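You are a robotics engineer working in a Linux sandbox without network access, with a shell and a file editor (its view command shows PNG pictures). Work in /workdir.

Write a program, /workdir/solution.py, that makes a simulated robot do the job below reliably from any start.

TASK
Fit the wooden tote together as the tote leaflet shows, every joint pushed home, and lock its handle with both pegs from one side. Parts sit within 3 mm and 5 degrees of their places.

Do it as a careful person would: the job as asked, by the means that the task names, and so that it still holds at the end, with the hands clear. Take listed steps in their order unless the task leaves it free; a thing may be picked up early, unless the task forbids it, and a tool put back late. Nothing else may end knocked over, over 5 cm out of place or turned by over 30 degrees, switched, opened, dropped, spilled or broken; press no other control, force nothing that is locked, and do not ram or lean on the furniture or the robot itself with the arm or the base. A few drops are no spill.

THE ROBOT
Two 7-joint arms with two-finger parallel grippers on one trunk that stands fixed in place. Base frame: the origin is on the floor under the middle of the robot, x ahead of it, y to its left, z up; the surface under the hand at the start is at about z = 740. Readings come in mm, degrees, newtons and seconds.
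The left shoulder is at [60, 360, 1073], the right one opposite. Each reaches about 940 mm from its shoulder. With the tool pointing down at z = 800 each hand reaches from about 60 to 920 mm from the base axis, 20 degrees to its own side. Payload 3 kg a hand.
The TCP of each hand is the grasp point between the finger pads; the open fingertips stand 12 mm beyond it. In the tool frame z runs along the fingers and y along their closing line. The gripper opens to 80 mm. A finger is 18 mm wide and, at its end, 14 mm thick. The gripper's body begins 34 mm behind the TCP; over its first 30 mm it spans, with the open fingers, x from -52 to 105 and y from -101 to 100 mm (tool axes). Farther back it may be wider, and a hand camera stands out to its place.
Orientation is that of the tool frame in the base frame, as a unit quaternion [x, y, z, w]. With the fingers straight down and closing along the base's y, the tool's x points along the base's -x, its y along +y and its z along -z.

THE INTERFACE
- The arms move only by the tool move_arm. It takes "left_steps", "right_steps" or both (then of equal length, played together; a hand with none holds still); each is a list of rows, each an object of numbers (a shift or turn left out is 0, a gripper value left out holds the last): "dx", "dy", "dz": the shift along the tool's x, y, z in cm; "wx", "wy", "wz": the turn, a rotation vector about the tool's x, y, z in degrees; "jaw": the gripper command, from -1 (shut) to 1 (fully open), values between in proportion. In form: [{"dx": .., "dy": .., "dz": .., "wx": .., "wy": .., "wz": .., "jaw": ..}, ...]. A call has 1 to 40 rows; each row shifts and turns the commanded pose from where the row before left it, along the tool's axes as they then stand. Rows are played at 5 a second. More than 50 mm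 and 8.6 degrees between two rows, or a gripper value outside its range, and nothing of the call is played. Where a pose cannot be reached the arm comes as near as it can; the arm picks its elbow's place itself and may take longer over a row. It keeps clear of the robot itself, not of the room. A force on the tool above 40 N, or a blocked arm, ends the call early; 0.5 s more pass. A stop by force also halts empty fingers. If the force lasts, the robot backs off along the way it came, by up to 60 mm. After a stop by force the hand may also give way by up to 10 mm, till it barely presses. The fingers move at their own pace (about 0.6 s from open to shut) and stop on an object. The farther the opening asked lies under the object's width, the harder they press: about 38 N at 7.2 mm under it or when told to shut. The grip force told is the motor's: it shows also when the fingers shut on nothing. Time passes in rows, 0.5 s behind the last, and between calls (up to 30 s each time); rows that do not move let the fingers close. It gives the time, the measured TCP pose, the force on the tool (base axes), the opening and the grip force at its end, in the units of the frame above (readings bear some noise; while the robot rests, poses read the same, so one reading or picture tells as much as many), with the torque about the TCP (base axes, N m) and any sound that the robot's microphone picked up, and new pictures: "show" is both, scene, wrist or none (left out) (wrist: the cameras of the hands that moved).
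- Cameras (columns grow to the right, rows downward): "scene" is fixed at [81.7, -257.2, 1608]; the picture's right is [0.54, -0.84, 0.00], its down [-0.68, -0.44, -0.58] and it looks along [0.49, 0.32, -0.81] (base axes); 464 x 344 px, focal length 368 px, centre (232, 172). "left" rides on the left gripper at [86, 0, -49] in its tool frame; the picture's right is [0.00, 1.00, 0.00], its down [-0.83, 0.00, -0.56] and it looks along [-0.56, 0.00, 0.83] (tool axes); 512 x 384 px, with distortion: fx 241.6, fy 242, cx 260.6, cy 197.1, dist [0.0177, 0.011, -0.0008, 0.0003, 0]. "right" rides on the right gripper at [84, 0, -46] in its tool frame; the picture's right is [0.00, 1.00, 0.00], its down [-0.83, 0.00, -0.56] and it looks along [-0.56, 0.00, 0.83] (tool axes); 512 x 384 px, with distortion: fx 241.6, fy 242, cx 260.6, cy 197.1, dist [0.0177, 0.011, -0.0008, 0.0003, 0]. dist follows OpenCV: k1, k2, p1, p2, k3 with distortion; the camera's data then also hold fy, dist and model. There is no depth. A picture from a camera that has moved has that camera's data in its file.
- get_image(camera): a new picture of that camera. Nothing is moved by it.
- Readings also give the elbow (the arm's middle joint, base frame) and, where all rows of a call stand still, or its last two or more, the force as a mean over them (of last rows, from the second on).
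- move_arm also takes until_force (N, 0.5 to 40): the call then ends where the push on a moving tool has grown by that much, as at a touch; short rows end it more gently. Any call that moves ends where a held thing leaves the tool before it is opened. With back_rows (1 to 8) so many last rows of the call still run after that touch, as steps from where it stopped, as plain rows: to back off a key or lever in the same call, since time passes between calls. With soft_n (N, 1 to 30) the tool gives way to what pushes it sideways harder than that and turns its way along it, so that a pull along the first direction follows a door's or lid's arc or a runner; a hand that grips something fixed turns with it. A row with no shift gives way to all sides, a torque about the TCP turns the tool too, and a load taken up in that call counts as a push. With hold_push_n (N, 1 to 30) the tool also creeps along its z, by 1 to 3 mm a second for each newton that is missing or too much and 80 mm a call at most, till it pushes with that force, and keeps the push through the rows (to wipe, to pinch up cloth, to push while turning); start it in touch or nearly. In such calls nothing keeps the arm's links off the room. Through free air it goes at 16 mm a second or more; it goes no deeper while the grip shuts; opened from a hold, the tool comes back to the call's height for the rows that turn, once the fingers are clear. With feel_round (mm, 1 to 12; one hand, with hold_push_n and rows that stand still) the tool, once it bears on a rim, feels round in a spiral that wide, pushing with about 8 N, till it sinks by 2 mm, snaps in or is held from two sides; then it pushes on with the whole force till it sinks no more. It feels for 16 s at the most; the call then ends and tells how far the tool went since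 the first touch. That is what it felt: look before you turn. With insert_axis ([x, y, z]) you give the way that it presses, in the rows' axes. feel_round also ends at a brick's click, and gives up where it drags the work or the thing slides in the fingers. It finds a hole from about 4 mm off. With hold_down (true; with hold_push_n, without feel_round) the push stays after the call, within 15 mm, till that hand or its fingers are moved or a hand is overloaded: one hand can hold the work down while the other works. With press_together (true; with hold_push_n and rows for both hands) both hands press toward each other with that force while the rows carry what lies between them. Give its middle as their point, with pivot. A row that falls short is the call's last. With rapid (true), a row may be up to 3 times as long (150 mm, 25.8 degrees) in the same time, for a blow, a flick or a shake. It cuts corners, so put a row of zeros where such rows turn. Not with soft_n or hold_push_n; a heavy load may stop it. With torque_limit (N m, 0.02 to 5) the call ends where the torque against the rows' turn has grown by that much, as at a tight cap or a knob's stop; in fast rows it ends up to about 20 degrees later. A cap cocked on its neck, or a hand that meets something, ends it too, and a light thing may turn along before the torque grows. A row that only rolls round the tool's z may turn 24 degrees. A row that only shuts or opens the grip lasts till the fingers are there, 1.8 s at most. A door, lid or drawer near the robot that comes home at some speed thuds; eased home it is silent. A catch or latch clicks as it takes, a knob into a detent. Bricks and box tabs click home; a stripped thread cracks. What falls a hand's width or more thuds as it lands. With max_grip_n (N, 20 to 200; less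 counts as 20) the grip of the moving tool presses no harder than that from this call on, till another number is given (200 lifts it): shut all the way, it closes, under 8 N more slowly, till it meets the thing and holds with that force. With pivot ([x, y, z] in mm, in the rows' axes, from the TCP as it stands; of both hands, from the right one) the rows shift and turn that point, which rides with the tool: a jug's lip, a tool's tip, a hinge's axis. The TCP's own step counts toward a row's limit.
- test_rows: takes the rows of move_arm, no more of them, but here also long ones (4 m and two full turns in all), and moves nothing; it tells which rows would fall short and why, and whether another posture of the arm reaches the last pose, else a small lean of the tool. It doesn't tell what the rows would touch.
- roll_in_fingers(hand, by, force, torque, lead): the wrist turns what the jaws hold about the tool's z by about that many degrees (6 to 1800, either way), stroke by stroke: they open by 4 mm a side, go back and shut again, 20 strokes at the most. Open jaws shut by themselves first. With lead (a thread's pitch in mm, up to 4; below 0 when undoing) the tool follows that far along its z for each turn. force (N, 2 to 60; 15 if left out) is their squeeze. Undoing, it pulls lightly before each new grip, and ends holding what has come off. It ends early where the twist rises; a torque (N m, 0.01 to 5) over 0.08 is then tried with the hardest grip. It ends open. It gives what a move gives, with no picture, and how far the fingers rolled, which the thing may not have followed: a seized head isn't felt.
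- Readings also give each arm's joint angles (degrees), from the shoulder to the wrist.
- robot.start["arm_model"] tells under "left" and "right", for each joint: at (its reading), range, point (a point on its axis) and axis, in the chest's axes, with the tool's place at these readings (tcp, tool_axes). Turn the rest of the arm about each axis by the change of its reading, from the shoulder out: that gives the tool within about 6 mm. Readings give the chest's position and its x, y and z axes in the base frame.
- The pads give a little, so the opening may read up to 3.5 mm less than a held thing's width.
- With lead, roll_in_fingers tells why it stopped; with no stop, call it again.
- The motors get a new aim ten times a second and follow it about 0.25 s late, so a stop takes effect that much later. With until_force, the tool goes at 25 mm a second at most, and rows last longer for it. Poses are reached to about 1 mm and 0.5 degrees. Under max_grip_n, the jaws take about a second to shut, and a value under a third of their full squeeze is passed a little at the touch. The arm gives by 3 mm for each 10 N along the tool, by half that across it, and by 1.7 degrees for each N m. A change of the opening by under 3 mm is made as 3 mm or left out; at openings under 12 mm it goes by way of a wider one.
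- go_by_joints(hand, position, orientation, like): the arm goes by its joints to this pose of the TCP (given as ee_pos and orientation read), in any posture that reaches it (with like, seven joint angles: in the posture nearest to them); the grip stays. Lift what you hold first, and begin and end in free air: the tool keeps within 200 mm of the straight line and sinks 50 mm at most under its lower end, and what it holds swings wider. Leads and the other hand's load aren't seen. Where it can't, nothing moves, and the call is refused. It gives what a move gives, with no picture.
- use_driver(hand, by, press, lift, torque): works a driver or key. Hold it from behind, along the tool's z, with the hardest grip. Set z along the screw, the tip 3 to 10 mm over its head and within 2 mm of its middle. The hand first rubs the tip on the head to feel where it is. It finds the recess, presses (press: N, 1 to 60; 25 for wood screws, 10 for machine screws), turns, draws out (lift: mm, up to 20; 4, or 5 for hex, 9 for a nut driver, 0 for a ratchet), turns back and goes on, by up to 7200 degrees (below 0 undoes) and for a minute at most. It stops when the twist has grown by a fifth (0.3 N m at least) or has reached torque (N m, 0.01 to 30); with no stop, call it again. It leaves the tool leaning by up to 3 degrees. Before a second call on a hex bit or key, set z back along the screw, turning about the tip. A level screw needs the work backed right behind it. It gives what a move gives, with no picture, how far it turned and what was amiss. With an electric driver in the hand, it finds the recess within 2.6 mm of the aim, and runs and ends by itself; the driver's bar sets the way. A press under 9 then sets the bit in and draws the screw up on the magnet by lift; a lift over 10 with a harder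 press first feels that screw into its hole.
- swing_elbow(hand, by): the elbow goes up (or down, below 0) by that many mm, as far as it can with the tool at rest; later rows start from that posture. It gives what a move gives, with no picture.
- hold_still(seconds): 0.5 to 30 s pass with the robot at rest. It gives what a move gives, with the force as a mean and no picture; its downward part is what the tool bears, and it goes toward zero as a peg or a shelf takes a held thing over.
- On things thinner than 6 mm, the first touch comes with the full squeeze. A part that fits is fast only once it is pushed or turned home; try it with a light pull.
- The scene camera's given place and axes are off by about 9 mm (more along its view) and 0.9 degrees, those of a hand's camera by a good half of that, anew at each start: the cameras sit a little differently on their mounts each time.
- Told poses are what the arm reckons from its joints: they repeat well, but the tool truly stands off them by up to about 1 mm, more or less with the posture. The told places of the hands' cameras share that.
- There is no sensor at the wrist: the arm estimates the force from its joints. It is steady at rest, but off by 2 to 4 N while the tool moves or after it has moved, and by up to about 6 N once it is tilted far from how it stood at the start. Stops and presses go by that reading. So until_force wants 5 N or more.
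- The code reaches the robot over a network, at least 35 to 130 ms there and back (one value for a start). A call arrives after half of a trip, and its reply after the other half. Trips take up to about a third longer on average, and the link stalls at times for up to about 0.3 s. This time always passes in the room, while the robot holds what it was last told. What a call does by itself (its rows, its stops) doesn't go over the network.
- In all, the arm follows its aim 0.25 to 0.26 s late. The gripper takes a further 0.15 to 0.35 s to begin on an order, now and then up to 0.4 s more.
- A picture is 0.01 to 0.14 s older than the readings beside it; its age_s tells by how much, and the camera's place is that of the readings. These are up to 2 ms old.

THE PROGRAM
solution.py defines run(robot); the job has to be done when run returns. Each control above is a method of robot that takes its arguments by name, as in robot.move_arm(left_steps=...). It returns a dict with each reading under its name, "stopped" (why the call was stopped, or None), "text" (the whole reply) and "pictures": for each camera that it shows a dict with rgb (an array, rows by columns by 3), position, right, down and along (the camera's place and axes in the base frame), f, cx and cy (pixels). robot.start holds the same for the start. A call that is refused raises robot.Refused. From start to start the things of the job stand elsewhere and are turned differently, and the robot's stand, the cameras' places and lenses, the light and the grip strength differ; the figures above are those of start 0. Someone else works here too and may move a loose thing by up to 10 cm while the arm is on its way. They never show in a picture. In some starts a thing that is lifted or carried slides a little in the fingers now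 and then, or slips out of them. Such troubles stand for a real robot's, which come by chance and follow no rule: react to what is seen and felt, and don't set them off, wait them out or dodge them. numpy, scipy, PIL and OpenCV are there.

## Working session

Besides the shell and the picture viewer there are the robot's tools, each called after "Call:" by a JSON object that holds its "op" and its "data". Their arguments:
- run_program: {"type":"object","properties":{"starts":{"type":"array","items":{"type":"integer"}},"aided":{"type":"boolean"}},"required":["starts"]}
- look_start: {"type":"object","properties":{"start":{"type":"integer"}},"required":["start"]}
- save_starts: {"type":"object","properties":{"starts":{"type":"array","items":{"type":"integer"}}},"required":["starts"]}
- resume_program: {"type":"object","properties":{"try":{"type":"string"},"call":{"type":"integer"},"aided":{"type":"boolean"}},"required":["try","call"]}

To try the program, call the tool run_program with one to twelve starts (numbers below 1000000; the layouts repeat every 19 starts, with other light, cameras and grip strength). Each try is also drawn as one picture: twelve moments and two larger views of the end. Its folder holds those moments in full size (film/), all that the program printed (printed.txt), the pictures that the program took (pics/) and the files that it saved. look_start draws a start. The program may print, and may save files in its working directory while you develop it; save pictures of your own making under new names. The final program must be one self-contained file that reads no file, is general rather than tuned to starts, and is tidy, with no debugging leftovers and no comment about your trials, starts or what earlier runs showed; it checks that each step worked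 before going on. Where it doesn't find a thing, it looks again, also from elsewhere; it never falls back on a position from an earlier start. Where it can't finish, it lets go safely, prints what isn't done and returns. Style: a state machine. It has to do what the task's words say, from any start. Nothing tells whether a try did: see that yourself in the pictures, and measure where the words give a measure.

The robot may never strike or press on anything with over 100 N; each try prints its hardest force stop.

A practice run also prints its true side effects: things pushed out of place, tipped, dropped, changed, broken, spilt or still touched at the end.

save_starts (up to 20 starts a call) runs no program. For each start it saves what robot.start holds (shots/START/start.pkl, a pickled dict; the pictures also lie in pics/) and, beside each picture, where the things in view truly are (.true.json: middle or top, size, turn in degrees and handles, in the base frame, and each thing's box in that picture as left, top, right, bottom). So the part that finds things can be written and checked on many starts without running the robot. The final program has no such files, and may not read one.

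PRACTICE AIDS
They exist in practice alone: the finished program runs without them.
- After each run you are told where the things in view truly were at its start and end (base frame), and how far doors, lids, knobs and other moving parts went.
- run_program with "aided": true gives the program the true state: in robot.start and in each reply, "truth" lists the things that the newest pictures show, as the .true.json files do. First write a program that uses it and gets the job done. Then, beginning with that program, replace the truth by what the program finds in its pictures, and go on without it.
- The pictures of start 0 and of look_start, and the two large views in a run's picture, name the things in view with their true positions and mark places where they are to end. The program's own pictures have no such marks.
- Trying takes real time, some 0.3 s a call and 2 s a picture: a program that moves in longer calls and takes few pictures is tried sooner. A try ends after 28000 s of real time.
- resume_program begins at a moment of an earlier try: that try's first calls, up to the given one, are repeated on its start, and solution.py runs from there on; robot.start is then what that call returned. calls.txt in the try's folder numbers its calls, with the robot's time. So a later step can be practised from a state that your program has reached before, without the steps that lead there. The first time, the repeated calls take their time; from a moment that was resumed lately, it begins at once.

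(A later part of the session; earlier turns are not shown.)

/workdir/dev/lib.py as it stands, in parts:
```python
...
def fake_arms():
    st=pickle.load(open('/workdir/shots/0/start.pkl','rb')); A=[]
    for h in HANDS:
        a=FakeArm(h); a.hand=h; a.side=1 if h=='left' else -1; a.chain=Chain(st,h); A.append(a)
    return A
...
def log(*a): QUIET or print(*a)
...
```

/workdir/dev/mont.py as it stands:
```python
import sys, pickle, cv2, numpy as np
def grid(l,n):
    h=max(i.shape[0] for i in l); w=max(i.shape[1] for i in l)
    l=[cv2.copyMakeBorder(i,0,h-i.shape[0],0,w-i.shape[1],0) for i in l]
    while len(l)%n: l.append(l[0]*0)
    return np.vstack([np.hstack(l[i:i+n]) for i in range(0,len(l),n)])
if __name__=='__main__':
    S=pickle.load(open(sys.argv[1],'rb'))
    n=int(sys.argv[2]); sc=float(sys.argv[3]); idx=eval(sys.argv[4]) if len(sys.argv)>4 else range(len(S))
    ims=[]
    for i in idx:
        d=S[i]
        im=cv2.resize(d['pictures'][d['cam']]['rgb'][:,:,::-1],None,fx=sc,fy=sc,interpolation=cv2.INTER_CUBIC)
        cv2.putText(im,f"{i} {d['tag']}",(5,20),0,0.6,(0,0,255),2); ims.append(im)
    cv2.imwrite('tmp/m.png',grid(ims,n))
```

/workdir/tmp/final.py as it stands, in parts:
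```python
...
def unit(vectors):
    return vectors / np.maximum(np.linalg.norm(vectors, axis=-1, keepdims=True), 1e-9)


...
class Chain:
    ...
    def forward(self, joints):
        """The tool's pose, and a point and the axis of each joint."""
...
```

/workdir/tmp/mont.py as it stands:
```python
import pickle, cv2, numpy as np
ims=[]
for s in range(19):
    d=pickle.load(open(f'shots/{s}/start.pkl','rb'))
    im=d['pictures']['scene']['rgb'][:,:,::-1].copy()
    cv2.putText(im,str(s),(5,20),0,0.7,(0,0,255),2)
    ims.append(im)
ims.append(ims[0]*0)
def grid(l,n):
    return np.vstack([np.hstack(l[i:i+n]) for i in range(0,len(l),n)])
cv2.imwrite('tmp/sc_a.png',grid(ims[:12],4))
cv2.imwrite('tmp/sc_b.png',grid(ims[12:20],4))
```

View /workdir/tmp/m.png

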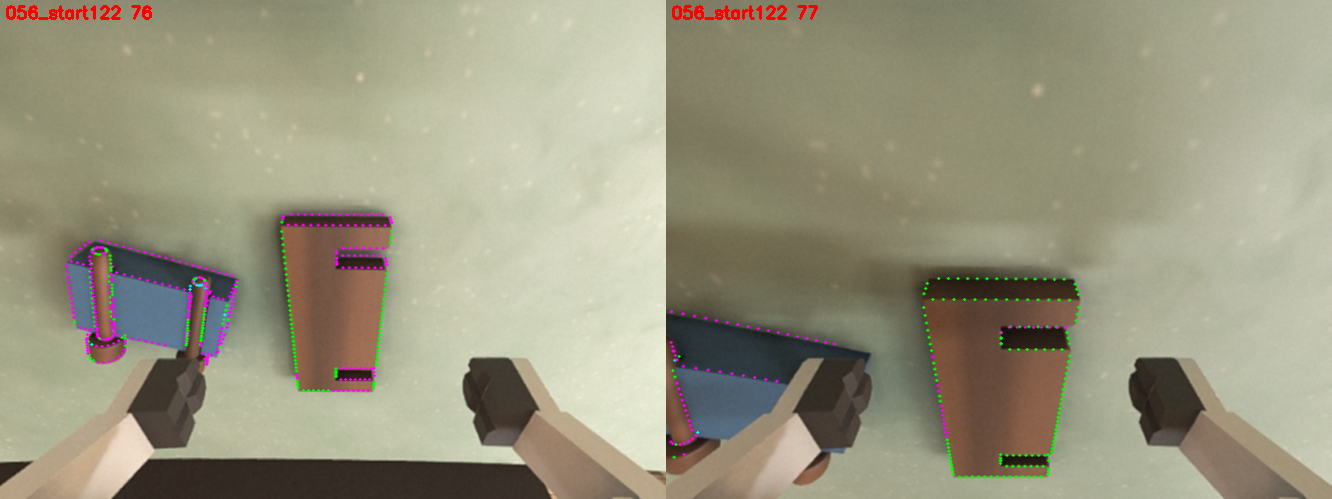

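```bash
cd /workdir/dev && python - <<'E'
from lib import *
import re
L,R=fake_arms()
for f in sorted(glob.glob('/workdir/runs/05*/log.txt')):
  for l in open(f):
    if 'REFUSED' in l:
        a,b,p,_,q,_=[np.array(x.split(),float) for x in re.findall(r'\[([^\]]*)\]',l)]
        arm=min((L,R),key=lambda m:np.linalg.norm(m.chain.forward(a)[0][:3,3]-p))
        P=np.array([arm.chain.forward(j)[0][:3,3] for j in np.linspace(a,b,30)]); d=unit(P[-1]-P[0]); off=np.linalg.norm((P-P[0])-np.outer((P-P[0])@d,d),axis=1).max()
        print(f[14:26],arm.hand,'dev',round(off),'sink',round(min(P[0,2],P[-1,2])-P[:,2].min()),'minz',round(P[:,2].min()),a.round(),b.round(),P[-1].round())
E
```

```text
050_start100 right dev 19 sink 1 minz 966 [15. 47. -1. 68. 21. 50. 99.] [  40.   29.   -0.   99.   -7.   32. -163.] [621. 106. 968.]
050_start103 right dev 21 sink 2 minz 966 [ 21.  49.   0.  65.  20.  51. 101.] [  49.   40.    0.   81.   -1.   38. -177.] [579. 239. 969.]
050_start103 right dev 19 sink 2 minz 967 [20. 36.  1. 87. 22. 42. 98.] [  49.   29.   -0.   99.   -1.   31. -177.] [540. 194. 969.]
050_start106 left dev 62 sink 19 minz 976 [ -2.  52.   1.  51.  16. 114.  27.] [ 30.  10.   0. 126. -66.  21. -90.] [595.  43. 995.]
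051_start111 right dev 14 sink 14 minz 946 [ 39.  11.  -0. 125. -51.  47. -67.] [ 39.  45.   0.  73.  38.  49. 100.] [640. 193. 960.]
051_start113 right dev 69 sink 6 minz 954 [ 46.  -0. -15. 142. -68.  21. -83.] [34. 48. -0. 68. 38. 59. 90.] [669. 150. 960.]
053_start108 left dev 177 sink 0 minz 1050 [-10. -54.  -0. 122.  -0. 112. -11.] [ 25.   3.  -0. 137. -35.  -6. -58.] [ 582.   47. 1050.]
055_start125 left dev 59 sink 19 minz 976 [ -2.  50.   0.  53.  16. 113.  26.] [ 30.  10.   0. 126. -63.  21. -93.] [596.  44. 995.]
055_start129 left dev 81 sink 0 minz 994 [-10. -54.  -0. 122.  -0. 112. -11.] [ 35.   1.  -0. 128. -14.  83. -19.] [420. 160. 994.]
056_start122 left dev 86 sink 5 minz 966 [ -2.  39.  -0.  74.  -6.  86. -28.] [  32.    4.    0.  143.  -13.  -15. -160.] [ 544.   18. 1030.]
056_start122 left dev 75 sink 5 minz 966 [ -2.  27.  -0.  94.  -6.  78. -28.] [  32.   -5.   -0.  154.  -11.  -18. -162.] [ 495.   53. 1030.]
056_start122 left dev 66 sink 4 minz 966 [ -2.  16.   0. 110.  -6.  72. -27.] [  31.  -14.   -0.  165.  -13.  -19. -161.] [ 446.   87. 1030.]
056_start122 left dev 164 sink 0 minz 1030 [-11. -54.  -0. 122.  -0. 112. -11.] [  32.    4.    0.  143.  -13.  -15. -160.] [ 544.   18. 1030.]
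056_start122 left dev 168 sink 0 minz 1029 [-10. -63.  -0. 124.  -0. 118. -11.] [  32.   -5.   -0.  154.  -11.  -18. -162.] [ 495.   53. 1029.]
056_start122 left dev 238 sink 60 minz 1039 [ -71.   17.  100.  134.  -71.    6. -116.] [-11. -54.  -0. 122.  -0. 112. -11.] [ 260.  400. 1340.]
056_start122 right dev 25 sink 0 minz 960 [ 17.  -7.   2. 145.   0.  42.  19.] [ 36.   4.  -0. 143.   4. -16.   8.] [ 549.  -16. 1036.]
```

```bash
cd /workdir && wc -l src/* && cat src/30_arm*
```

```text
    86 src/00_head.py
   148 src/10_shapes.py
   284 src/20_fit.py
   175 src/25_spot.py
   174 src/30_arm.py
   461 src/40_plan.py
   819 src/50_job.py
  2147 total
# ---------------------------------------------------------------- the arms

GIRTH = 55
HAND_BALLS = np.array([(0, -55, -65), (0, 55, -65), (65, 0, -70), (0, 0, -65), (0, 0, -130), (0, 0, -190), (0, 0, -245)], float)


class Trouble(Exception):
    """A step did not go as planned."""


class Chain:
    """Kinematics of one arm."""

    def __init__(self, start, hand):
        model, axes, chest = start["arm_model"][hand], np.array(start["chest axes"]).T, np.array(start["chest position"])
        self.zero, self.limits = np.array(model["at"]), np.array(model["range"])
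        self.points, self.axes = np.array(model["point"]) @ axes.T + chest, unit(np.array(model["axis"]) @ axes.T)
        self.tool = shift(*(axes @ model["tcp"] + chest))
        self.tool[:3, :3] = Rotation.from_matrix(axes @ np.array(model["tool_axes"]).T).as_matrix()

    def forward(self, joints):
        """The tool's pose, and a point and the axis of each joint."""
        frame, points, axes = np.eye(4), np.empty((7, 3)), np.empty((7, 3))
        for k, angle in enumerate(np.radians(joints - self.zero)):
            points[k], axes[k] = apply(frame, self.points[k]), frame[:3, :3] @ self.axes[k]
            link = np.eye(4)
            link[:3, :3] = spin(self.axes[k] * angle)
            link[:3, 3] = self.points[k] - link[:3, :3] @ self.points[k]
            frame = frame @ link
        return frame @ self.tool, points, axes

    def solve(self, pose, joints, swivel):
        """Joint angles near the given ones that reach the pose with the third joint at swivel, or None."""
        for _ in range(30):
            tool, points, axes = self.forward(joints)
            miss = np.r_[pose[:3, 3] - tool[:3, 3], 300 * cv2.Rodrigues(pose[:3, :3] @ tool[:3, :3].T)[0].ravel(),
                         100 * np.radians(swivel - joints[2])]
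            if np.linalg.norm(miss) < 0.5:
                return joints
            jacobian = np.vstack([np.cross(axes, tool[:3, 3] - points).T, 300 * axes.T, 100 * np.eye(7)[2]])
            step = np.degrees(np.linalg.solve(jacobian.T @ jacobian + 100 * np.eye(7), jacobian.T @ miss))
            moved = (joints + step * min(1, 30 / np.abs(step).max())).clip(self.limits[:, 0] + 2, self.limits[:, 1] - 2)
            if np.abs(moved - joints).max() < 0.02:
                break
            joints = moved
        return None

    def postures(self, pose, swivel):
        """Elbow-up postures that reach the pose."""
        way = pose[:3, 3] - 210 * pose[:3, 2] - self.points[0]
        bearing = np.degrees(np.arctan2(way[1], way[0]))
        roll = heading(pose @ inv(DOWN)) - bearing
        for last in (roll - 360, roll, roll + 360):
            last *= self.axes[6, 2]
            if self.limits[6, 0] - 45 < last < self.limits[6, 1] + 45:
                guess = np.array([(bearing * self.axes[0, 2]) - 0.7 * swivel, 15, swivel, 110, 0, 55, last])
                joints = self.solve(pose, guess.clip(*self.limits.T), swivel)
                if joints is not None:
                    yield joints

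    def skeleton(self, joints):
        """Centres of balls of radius GIRTH that cover the forearm, the wrist and the hand."""
        tool, points, axes = self.forward(joints)
        forearm = np.linspace(points[3], points[4], 9)
        return np.vstack([forearm, forearm[4:] + 70 * axes[5], forearm[4:] - 70 * axes[5], apply(tool, HAND_BALLS)])

    def strain(self, joints):
        """How awkward a posture is: near the joints' limits, stretched out or with the elbow swung aside."""
        room = np.minimum(joints - self.limits[:, 0], self.limits[:, 1] - joints)
        return (((20 - room).clip(0) / 8) ** 2).sum() + (max(0, 62 - joints[3]) / 10) ** 2 + (joints[2] / 40) ** 2 + (joints[4] / 90) ** 2


def camera_pose(picture):
    pose = shift(*picture["position"])
    pose[:3, :3] = Rotation.from_matrix(np.array([picture[k] for k in ("right", "down", "along")]).T).as_matrix()
    return pose


class Arm:
    """One arm with its hand and camera.  pose is where the tool is, aim where it is told to be."""

    def __init__(self, robot, hand):
        self.robot, self.hand = robot, hand
        self.side = 1 if hand == "left" else -1
        self.chain = Chain(robot.start, hand)
        self.read(robot.start)
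        self.aim = self.pose
        self.mount = self.told_mount = inv(self.pose) @ camera_pose(robot.start["pictures"][hand])
        self.table_tint, self.load, self.grip = np.array([-0.06, -0.12, 5.0]), None, None

    def read(self, reply):
        self.pose = shift(*reply[self.hand + "_ee_pos"])
        self.pose[:3, :3] = Rotation.from_quat(reply[self.hand + "_orientation"]).as_matrix()
        self.joints = np.array(reply[self.hand + "_joint angles"], float)
        self.gap = reply[self.hand + "_finger_gap"]
        self.force = np.array(reply[self.hand + "_force"], float)
        self.stopped = reply["stopped"]
        if self.stopped:
            self.aim = self.pose

    def view(self, reply):
        """The reply's picture.  The camera's axes are told more finely than the tool's, so they refine the pose."""
        picture = reply["pictures"][self.hand]
        self.pose = self.pose.copy()
        self.pose[:3, :3] = camera_pose(picture)[:3, :3] @ self.told_mount[:3, :3].T
        return View(self, picture, self.pose, self.gap)

    def play(self, rows, **options):
        reply = self.robot.move_arm(**{self.hand + "_steps": rows}, **options)
        self.read(reply)
        return reply

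    def look(self):
        return self.view(self.play([{}, {}], show="wrist"))

    def rows(self, target, step):
        """Rows along the straight line from the aim to the target."""
        way, angle = target[:3, 3] - self.aim[:3, 3], np.degrees(untwist(inv(self.aim) @ target)[3:])
        count = max(1, int(np.ceil(max(np.linalg.norm(way) / step, np.linalg.norm(angle) / min(6, step)))))
        rows, axes = [], self.aim[:3, :3]
        for _ in range(count):
            values = np.r_[axes.T @ way / 10, angle] / count
            rows.append(dict(zip(("dx", "dy", "dz", "wx", "wy", "wz"), map(float, values))))
            axes = axes @ spin(np.radians(angle) / count)
        return rows

    def path(self, targets, step=25.0, rest=0, **options):
        """Move in straight lines through the targets, step mm a row.  True if nothing stopped it."""
        rows = []
        for target in targets:
            rows += self.rows(target, step)
            self.aim = target
        rows += [{}] * rest
        for first in range(0, len(rows), 40):
            self.play(rows[first:first + 40], **options)
            if self.stopped:
                return False
        return True

    def line(self, target, step=25.0, **options):
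        return self.path([target], step, **options)

    def rest(self):
        """Stand still for a moment and give the force on the tool."""
        stopped = self.stopped
        self.play([{}, {}])
        self.stopped = stopped
        return self.force

    def settle(self, target):
        """Move to a near target with a last row that is large enough to be followed closely."""
        return self.path([shift(z=2) @ target @ turn(Z, 1.3)], 10) and self.line(target)

    def swing(self, target, joints):
        """Move by the joints into the given posture.  True if the arm got there."""
        try:
            self.read(self.robot.go_by_joints(hand=self.hand, position=target[:3, 3].tolist(), like=joints.tolist(),
                                              orientation=Rotation.from_matrix(target[:3, :3]).as_quat().tolist()))
        except self.robot.Refused as why:
            log("    REFUSED", why, self.joints, joints, show(self.pose), show(target))
            return False
        self.aim = self.pose
        return not self.stopped

    def jaws(self, gap, **options):
        self.play([{"jaw": float(np.clip(gap / 40 - 1, -1, 1))}, {}, {}, {}], **options)


def gaze(arm, target, distance, bearing, slope):
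    """Tool pose whose camera looks at the target along that bearing, slope degrees below the horizon."""
    camera = shift(*target) @ turn(Z, bearing) @ turn(Y, slope + 90) @ turn(Z, 90) @ shift(z=-distance)
    return camera @ inv(arm.mount)
```

```bash
cd /workdir && cat src/50_job* | head -420
```

```text
# ---------------------------------------------------------------- moving about

COMFORT = 10.0      # the cost up to which a move is easy enough
PARKED = {"left": shift(260, 400, 1340) @ DOWN, "right": shift(360, -420, 1150) @ DOWN}


class Mover:
    """Takes the hands from place to place over the table."""

    def __init__(self, robot):
        self.arms = [Arm(robot, hand) for hand in HANDS]
        self.room = Room([thing for group in kit() for thing in group])

    def other(self, arm):
        return self.arms[1 - self.arms.index(arm)]

    def outline(self, arm, tool):
        """Points on the hand and its load with the tool at that pose."""
        points = hand_shape(round(arm.gap)).points
        if arm.load:
            points = np.vstack([points, apply(arm.load.pose, arm.load.shape.points)])
        return apply(tool, points)

    def raised(self, arm, tool, joints, least):
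        """A pose above the given one from which the arm can swing over everything, drawn in by least or more, and its joints."""
        rise = max(0, TALLEST + 45 - self.outline(arm, tool)[:, 2].min())
        inward = unit((arm.chain.points[0] - tool[:3, 3]) * (1, 1, 0))
        for pull in range(least, 260, 15):
            pose = shift(*(pull * inward + rise * Z)) @ tool
            found = arm.chain.solve(pose, joints, joints[2])
            if found is not None and found[3] > 45:
                return pose, found
        raise Trouble("there is no room to lift the hand")

    def swing_room(self, arm, first, last):
        """Least distance of the hand and its load from the wall, the leaflets and the other arm on a way by the joints."""
        other = self.other(arm).chain.skeleton(self.other(arm).joints)
        return min(min(self.room.free(self.outline(arm, arm.chain.forward(joints)[0])), gap_between(arm.chain.skeleton(joints), other))
                   for joints in np.linspace(first, last, 16))

    def swing_over(self, arm, target, joints):
        """Lift the hand and swing it to above the target."""
        here, posture = arm.aim, arm.joints
        if joints is None:
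            raise Trouble("that place is out of reach")
        for pull in (0, 60, 120, 180):
            (start, first), (over, last) = self.raised(arm, here, posture, pull), self.raised(arm, target, joints, pull)
            if self.swing_room(arm, first, last) < 12:
                continue
            if apart(start, arm.aim)[0] > 10 and not arm.path(by_the_top(arm.aim, start), 30):
                raise Trouble("the hand was stopped as it rose")
            if arm.swing(over, last):
                return
        raise Trouble("the arm found no way over")

    def come_down(self, arm, target):
        if not arm.path(by_the_top(arm.aim, target), 30):
            raise Trouble("the hand was stopped as it came down")

    def travel(self, arm, target, joints):
        self.swing_over(arm, target, joints)
        self.come_down(arm, target)

    def go(self, arm, target):
        self.travel(arm, target, self.room.posture(arm, [target])[1])

    def park(self, arm):
        if not parked(arm):
            self.go(arm, PARKED[arm.hand])

    def glance(self, arm, tool):
        """A list of the picture from that pose; it is empty if the arm can't get there."""
        try:
            self.go(arm, tool)
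        except Trouble:
            return []
        return [arm.look()]

    def scan(self, sights):
        """Pictures of the table from these sights."""
        views = []
        for arm in self.arms:
            self.park(self.other(arm))
            for target, *way in sights[arm.hand]:
                views += self.glance(arm, gaze(arm, (*target, TABLE), *way))
        return views

    def peek(self, target):
        """Close pictures of a place from up to three sides."""
        sights, views = [], []
        for arm, bearing, slope in itertools.product(self.arms, range(0, 360, 30), (52, 72)):
            tool = gaze(arm, target, 270, bearing, slope)
            if not arm.load and tool[0, 3] > 330 and self.room.hand_room(tool, 80) >= AMPLE:
                sights.append((self.room.posture(arm, [tool])[0] + RANDOM.random(), arm, tool))
        sights = [sight for sight in sights if sight[0] < COMFORT]
        while sights and len(views) < 3:
            _, arm, tool = min(sights, key=lambda sight: sight[0] + 2 * (bool(views) and sight[1] is not views[-1].arm))
            self.park(self.other(arm))
            views += self.glance(arm, tool)
            sights = [sight for sight in sights if (sight[2] @ sight[1].mount)[:3, 2] @ (tool @ arm.mount)[:3, 2] < 0.8]
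        return views


def parked(arm):
    return apart(arm.aim, PARKED[arm.hand])[0] < 20


def by_the_top(start, end):
    """A way between two poses that goes sideways at the height of the higher one."""
    low, high = sorted((start, end), key=lambda pose: pose[2, 3])
    corner = shift(z=high[2, 3] - low[2, 3]) @ low
    return [corner, end] if apart(corner, high)[0] > 40 and apart(corner, low)[0] > 5 else [end]


# ---------------------------------------------------------------- the job

SIGHTS = [      # what each camera looks at, in a first and a second round: target, distance, bearing, slope
    {"left": [((690, 200), 430, 0, 66), ((660, 500), 430, 45, 60), ((660, 60), 400, -65, 60)],
     "right": [((720, -80), 430, 0, 66), ((640, 160), 400, 70, 60), ((640, -160), 400, -35, 64)]},
    {"left": [((520, 400), 380, 10, 75), ((480, 180), 380, -40, 72), ((720, 330), 360, -15, 55)],
     "right": [((520, -180), 380, -10, 75), ((500, 60), 380, 45, 72), ((740, -40), 360, 30, 55)]},
]
PATIENCE = 10       # how many troubles the job may meet before it is given up
STIFFNESS = 2.1     # of the arm, N/mm
SEAT, HOLD = 11, 28         # N: to push a board home, and to hold the tote down
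PUSH, CATCH = 7, 4.8        # N: to push a peg home, and what tells that it has caught

# how far a thing may be from where it is expected, in mm and degrees
ON_TABLE = np.array([15, 15, 0.5, 0.1, 0.1, 8])
ON_STAND = np.array([5, 5, 2, 2, 3, 4])
ADRIFT = np.array([8, 8, 8, 8, 6, 6])
NUDGED = np.array([5, 5, 1, 0.3, 0.3, 3])
IN_HAND = np.array([4, 0.5, 4, 0.1, 4, 0.3])
LID_IN_HAND = np.array([4, 0.5, 4, 0.5, 4, 3])
COCKED = np.array([4, 1.5, 4, 3, 4, 3])
IN_JOINT = np.array([2, 2, 5, 1, 2, 1])
IN_HOLE = np.array([5, 0.5, 0.5, 0, 1, 1])

# offsets along and across a joint that are tried in turn where a part lands on an edge
ACROSS = [(0, 0), (0, 0.6), (0, -0.6), (0.4, 0), (0, 1.2), (0, -1.2), (1.2, 0), (-1.2, 0), (1.2, 0.6), (-1.2, -0.6),
          (1.2, -0.6), (-1.2, 0.6), (0, 1.8), (0, -1.8)]
ALONG = [(0, 0), (0.8, 0), (-0.8, 0), (0, 0.4), (0, -0.4), (1.6, 0), (-1.6, 0), (0.8, 0.4), (-0.8, -0.4),
         *[(side * far, 0) for far in (2.4, 3.2, 4.0, 4.8) for side in (1, -1)]]
AROUND = [(0, 0), *[radius * np.array([np.sin(angle), np.cos(angle)]) for radius, count in ((0.9, 5), (1.8, 9))
                    for angle in np.arange(count) * 4 * np.pi / count]]
PROBES = np.array([(0, 0), (-1, 0), (1, 0), (0, 1), (0, -1), (-2, 0), (2, 0), (-1, 1), (1, -1), (-1, -1), (1, 1), (-3, 0), (3, 0)]) * (1.6, 1.2)
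LAP = [(56, 6, ACROSS), (28, -6, ALONG)]    # first into the slots, a little to one end; then along them till the notches meet
STAGES = {      # where edges meet on the way in: distance from home, shift along the joint before it, offsets to try
    "end": [(17, 0, ACROSS)], "side": LAP, "divider": LAP, "lid": [(6, 0, AROUND)], "handle": [],
}
FORKING = [     # the handle's way into its forks; see tipped()
    [(-3.5, -3.5, -3.5, -4, -4, 0), (-3.5, -3.5, -3.5, -4, -8, 22), (-3.5, -3.5, -3.5, 4.5, -5, 22)],
    [(-3.5, 0, -3.5, 4.5, -5, 22)], [(2.5, 0, -3.5, 4.5, -5, 22)], [(2.5, 0.3, -3.5, 4.5, 4.5, 22)], [(2.5, 1, 1, 4.5, 4.5, 22)],
    [(2, 3, 3, 4.5, 4.5, 10), (1.5, 4, 4, 5, 5, 4), (1.5, 4.2, 4.2, 7, 7, 0)], [(0, 0, 0, 7, 7, 0)], [(0, 0, 0, 12, 12, 0)]]


def tipped(lead, side, along, across1, across2, depth1, depth2, roll):
    """The handle's pose off its seat, rolled so that its lower edge on that side hangs lowest.

    The edge stands across toward that side, and depth deep, in the leading fork (1) and in the other (2).
    """
    edge = shift(0, 9 * side, -15)
    middle = shift(lead * along, side * (across1 + across2) / 2, TRAVEL["handle"] - (depth1 + depth2) / 2)
    skew = twist(np.array([0, 0, 0, 0, depth1 - depth2, side * (across1 - across2)]) * lead / 200)
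    return middle @ edge @ skew @ turn(X, -side * roll) @ inv(edge)


class Job(Mover):
    """The state machine.  Each state is a method that returns the next state."""

    def __init__(self, robot):
        super().__init__(robot)
        self.start_views = [arm.view(robot.start) for arm in self.arms]
        self.tote = self.room.things[:1]        # the floor and what is fitted on it
        self.arm, self.part = self.arms[0], None
        self.surveyed = self.seat = self.short = self.origin = self.way = self.meeting = self.goal = self.idle = None
        self.presses = self.drags = self.troubles = 0

    def run(self, state):
        while state and self.troubles < PATIENCE + 4:
            snapshot(self, state)
            try:
                state = state()
            except (Trouble, self.arm.robot.Refused) as trouble:
                log("Trouble:", trouble)
                print(f"Trouble: {trouble}.")
                self.troubles += 1
                state = self.recover
        if self.loose():
            print("Not fitted: " + ", ".join(part.kind for part in self.loose()) + ".")

    def home(self):
        """Where the part in work is to go."""
        return self.tote[0].pose @ self.seat

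    def loose(self):
        return [thing for kind in ORDER for thing in self.room.things if thing.kind == kind and thing not in self.tote]

    def touching(self, thing):
        """The other things that this one rests on or bears."""
        return [other for other in self.room.things if other is not thing and other.holder is None
                and clearance(thing.shape, thing.pose, [other]) < 2]

    # ------------------------------------------------------------ finding the things

    def find(self, things, plan, arms=()):
        """Fit things that stand together where they were, or else where the views show them clearly better."""
        body, others = Body(things, ON_TABLE, footing(things[0].pose)), [thing for thing in self.room.things if thing not in things]
        fit(plan.views, [body], others, COARSE)
        polish(plan.views, body, others)
        frame, match = body.frame, body.match
        if match < 0.78:
            about = [Thing(thing.kind, shift(z=TABLE) @ seat) for thing, seat in zip(things, body.seats)]
            spots = [(score - 0.3 * (clearance(things[0].shape, place @ about[0].pose, others) < -4), place) for score, place in plan.spot(about, 6)]
            spots.sort(key=lambda spot: -spot[0])
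            places = [place @ shift(z=TABLE) for score, place in spots[:3] if score > spots[0][0] - 0.25]
            if arms:
                body.first = places[0]
                body.put(places[0])
                fit(plan.views, [body], others, WIDE, arms)
            if body.match < 0.78:
                polish(plan.views, best_fit(plan.views, body, places, others, len(places), WIDE), others)
            if body.match < match + 0.1:
                body.put(frame)
                body.match = match
        log("  find", things[0].kind, told(body), check(things[0]))
        return body

    def survey(self):
        """Find the kit as it is laid out, and how the cameras sit on the hands."""
        views, groups, self.start_views = self.start_views, kit(), []
        for sights in SIGHTS:
            views = views + self.scan(sights)
            for arm in self.arms:
                balance(arm, views)
            plan, bodies, self.room.things = Plan(views), [], []
            for group in groups:
                bodies.append(self.find(group, plan, () if bodies else self.arms))
                self.room.things += group
            fit(views, bodies, (), COARSE, self.arms)
            for body in bodies:
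                polish(views, body, self.room.things)
            fit(views, bodies, (), FINE[2:], self.arms)
            log("survey", [round(b.match, 2) for b in bodies], [untwist(inv(a.told_mount) @ a.mount)[:3] for a in self.arms])
            if min(body.match for body in bodies) > 0.66:
                break
        else:
            raise Trouble("not all of the kit is found")
        self.room.measure(plan)
        self.tote, self.surveyed = self.room.things[:1], (views, self.room.copy())
        return self.arrange

    def refit(self, views, part, hands=()):
        """Fit a loose part where it was, or a little way along its slot.  It gives the match."""
        others = [*self.room.things, *hands]
        if (level := lying(part)) is not None:
            body = best_fit(views, Body([part], ON_TABLE), [level], others)
            polish(views, body, others)
        else:
            frames = [part.pose @ shift(x) @ turn(Y, pitch) for x in range(-24, 25, 2) for pitch in (-3, 0, 3)]
            body = best_fit(views, Body([part], ADRIFT if part.holder else ON_STAND), [part.pose] if part.kind == "peg" else frames, others)
        log("  see", part.kind, views[-1].id, told(body), check(part))
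        return body.match

    def search(self):
        """Look over the whole table and find every thing anew.  The tote and one of the parts that come next are needed."""
        views = []
        for sights in SIGHTS:
            views += (fresh := self.scan(sights))
            for view in fresh:
                if view.arm.load:
                    self.in_hand(view)
            plan, parts = Plan(views), sorted(self.loose(), key=lambda part: part is not self.part)
            tote = self.find(self.tote, plan)
            for stand in self.room.things:
                if stand.shape.paint == "blue":
                    self.find([stand, *[part for part in self.touching(stand) if part in parts]], plan)
            missing = [part for part in parts if not (part.holder or self.locate(part, views))]
            if tote.match > 0.55 and all(part.kind != self.loose()[0].kind for part in missing):
                return self.choose if len(self.tote) > 1 else self.arrange
        raise Trouble(f"the {missing[0].kind if missing else 'tote'} is not found")

    def locate(self, part, views):
        """Find a loose part about where it was, or else look closely wherever its paint has turned up.  True if it is found."""
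        pose, middle = part.pose, part.shape.bounds.mean(0)
        if part is not self.part and self.refit(views, part) > 0.7:
            return True
        steps = RANDOM.normal(size=(24, 6)) * (8, 6, 3, 0.12, 0.12, 0.08)
        if self.refit(views, part) > 0.7 or self.try_poses(part, views, [pose @ twist(step) for step in steps]):
            if self.try_poses(part, self.peek(apply(part.pose, middle)) or views, [part.pose], 0.62):
                return True
        space = self.room.box()
        for place in Cloud(views, part, self.room, space, 5).lumps(Cloud(self.surveyed[0], part, self.surveyed[1], space, 5)):
            near = self.peek(place)
            box = (place + (1.5 * part.shape.radius + 10) * np.array([[-1], [1]])).clip(*space)
            log("  lump", place)
            poses = Cloud(views + near, part, self.room, box, part.shape.radius / 28).poses()
            if self.try_poses(part, near if len(near) > 1 else near + views, poses, free=True):
                return True
        part.pose = pose
        return False

    def try_poses(self, part, views, poses, enough=0.7, free=False):
        """Fit the part from each of these poses; if it lies free, it can't be within another thing.  True if it fits well."""
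        solids = [thing for thing in self.room.things if free and thing is not part and thing.holder is None]
        body = best_fit(views, Body([part], ADRIFT, solids=solids), poses, self.room.things, len(poses))
        if free:
            shake(views, body, self.room.things)
        part.pose = righted(part.kind, part.pose)
        log("  hunt", part.kind, len(poses), views[0].id, told(body), show(part.pose), check(part))
        return body.match > enough + 8 * free / max(body.count, 1)

    # ------------------------------------------------------------ choosing what to do next

    def arrange(self):
        """Rehearse the job.  If some move is too cramped or too far, drag the floor to a better place first."""
        def worry(costs):
            return sum(max(cost - COMFORT, 0) for cost in costs.values())

        costs = rehearse(self.room, self.arms, np.zeros(3), ORDER)
        hard = [kind for kind in ORDER if costs[kind] > COMFORT]
        log("rehearsal", {k: round(float(c), 1) for k, c in costs.items()})
        self.part, self.way, best = self.tote[0], None, (worry(costs) - 2, 0)
        for way in drag_ways(self.room, self.arms, self.part) if hard and self.drags < 3 else ():
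            if best[0] == 0 and np.linalg.norm(way) > np.linalg.norm(self.way) + 1:
                break
            if worry(rehearse(self.room, self.arms, way, hard)) <= best[0]:
                costs = rehearse(self.room, self.arms, way, ORDER)
                if (rating := (worry(costs), sum(costs.values()) + np.linalg.norm(way) / 10)) < best:
                    self.way, best = way, rating
        return self.choose if self.way is None else self.drag

    def choose(self):
        """Take the next part in the leaflet's order, and plan its move."""
        if not self.loose():
            return self.finish
        kind, floor, self.presses = self.loose()[0].kind, self.tote[0].pose, 0
        for part, seat in itertools.product(self.loose(), open_seats(self.tote, kind)):
            if part.kind == kind and part.holder is None and in_joint(kind, part.pose, floor @ seat):
                self.part, self.seat = part, seat
                return self.press
        steps = plan_step(self.room, self.arms, self.tote, kind)
        for self.part, seat, (cost, *move) in sorted(steps, key=lambda step: (step[0].holder is None, step[0] is not self.part)):
            if self.part.holder and self.room.failed[self.part.holder.grip] >= 2:
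                return self.set_down
            if move:
                self.arm, self.arm.grip, seat, self.short = move
                self.seat, self.meeting = inv(floor) @ seat, None
                log("choose", kind, self.arm.hand, round(cost, 1), self.arm.grip.name, self.short)
                return self.bring if self.part.holder else self.fetch
            if state := self.make_way(seat):
                return state
        raise Trouble(f"there is no way to bring the {kind}")

    def make_way(self, seat):
        """The state that helps when no one grip both takes the part and puts it in: drag it, pass it on or put it down."""
        part = self.part
        for self.way in drag_ways(self.room, self.arms, part) if part.kind in ("lid", "handle") and lying(part) is not None else ():
            moved = self.room.copy()
            double = moved.things[self.room.things.index(part)]
            double.pose = shift(*self.way) @ part.pose
            if plan_move(moved, dict.fromkeys(self.arms, 0), double, seat)[0] < COMFORT - 3:
                return self.drag
        cost, *relay = plan_relay(self.room, self.arms, part, [self.tote[0].pose @ free for free in open_seats(self.tote, part.kind)])
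        if relay:
            self.arm, self.arm.grip, self.other(self.arm).grip, self.meeting = relay
            log("choose relay", part.kind, self.arm.hand, round(cost, 1), self.arm.grip.name, self.other(self.arm).grip.name, show(self.meeting))
            return self.pass_on if part.holder else self.fetch
        if part.holder:
            return self.set_down
        ways = drag_ways(self.room, self.arms, part) if self.drags < 10 else ()
        self.way = max(ways, key=lambda way: elbow_room(self.room, self.arms, part, way) - np.linalg.norm(way) / 40, default=None)
        return None if self.way is None else self.drag

    def drag(self):
        """Bear on a thing with the shut fingers and slide it along the table."""
        thing, way = self.part, self.way
        self.drags += 1
        _, self.arm, tool, joints = plan_drag(self.room, self.arms, thing, way)
        arm = self.arm
        log("drag", thing.kind, arm.hand, way)
        self.park(self.other(arm))
        arm.jaws(0)
        self.travel(arm, shift(z=70) @ thing.pose @ tool, joints)
        if self.refit([arm.look()], thing) < 0.6:
            raise Trouble(f"the {thing.kind} is not where it was")
        force, upright = 14 if thing.kind == "floor" else 5, lying(thing) is not None
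        self.bear(arm, thing.pose @ tool, force)
        arm.line(shift(*way) @ arm.aim, 4, rest=2, until_force=force + 12)
        log("  dragged", arm.force)
        arm.line(shift(z=75) @ arm.aim, 15)
        frames = [shift(*share * way) @ thing.pose @ turn(Z, yaw) for share in np.arange(0, 1.11, 0.05) for yaw in range(-6, 7, 2)]
        thing.pose = shift(*way) @ thing.pose
        if not upright:
            return self.search
        body = best_fit([arm.look()], Body([thing], ON_TABLE), frames, self.room.things)
        log("  lies", told(body), check(thing))
        if body.match < 0.7:
            raise Trouble(f"the {thing.kind} did not follow the fingers")
        return self.arrange if thing.kind == "floor" else self.choose

    def bear(self, arm, touch, force):
        """Lower the fingers to where they should touch, and on till they press with that force."""
        if not (arm.line(shift(z=30) @ touch) and arm.line(shift(z=5) @ touch, 8, until_force=10)):
            raise Trouble("the fingers met something on their way down")
        idle = arm.rest()[2]
        for depth in np.arange(force / 6, force / STIFFNESS + 8, 1.5):
            arm.line(shift(z=-depth) @ touch, 4, rest=2)
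            if arm.force[2] - idle > force:
                log("  bears", round(depth, 1), arm.force, idle)
                return
        raise Trouble("the fingers found nothing to bear on")

    # ------------------------------------------------------------ taking a part

    def grasp(self, arm, far, hands=()):
        """Look at the part on the way down to it, and shut the fingers on it.  False if there turns out to be no room for that."""
        part, grip = self.part, arm.grip
        arm.jaws(grip.opening)
        way, before = grip.way(part.place(), 0, far), part.pose
```

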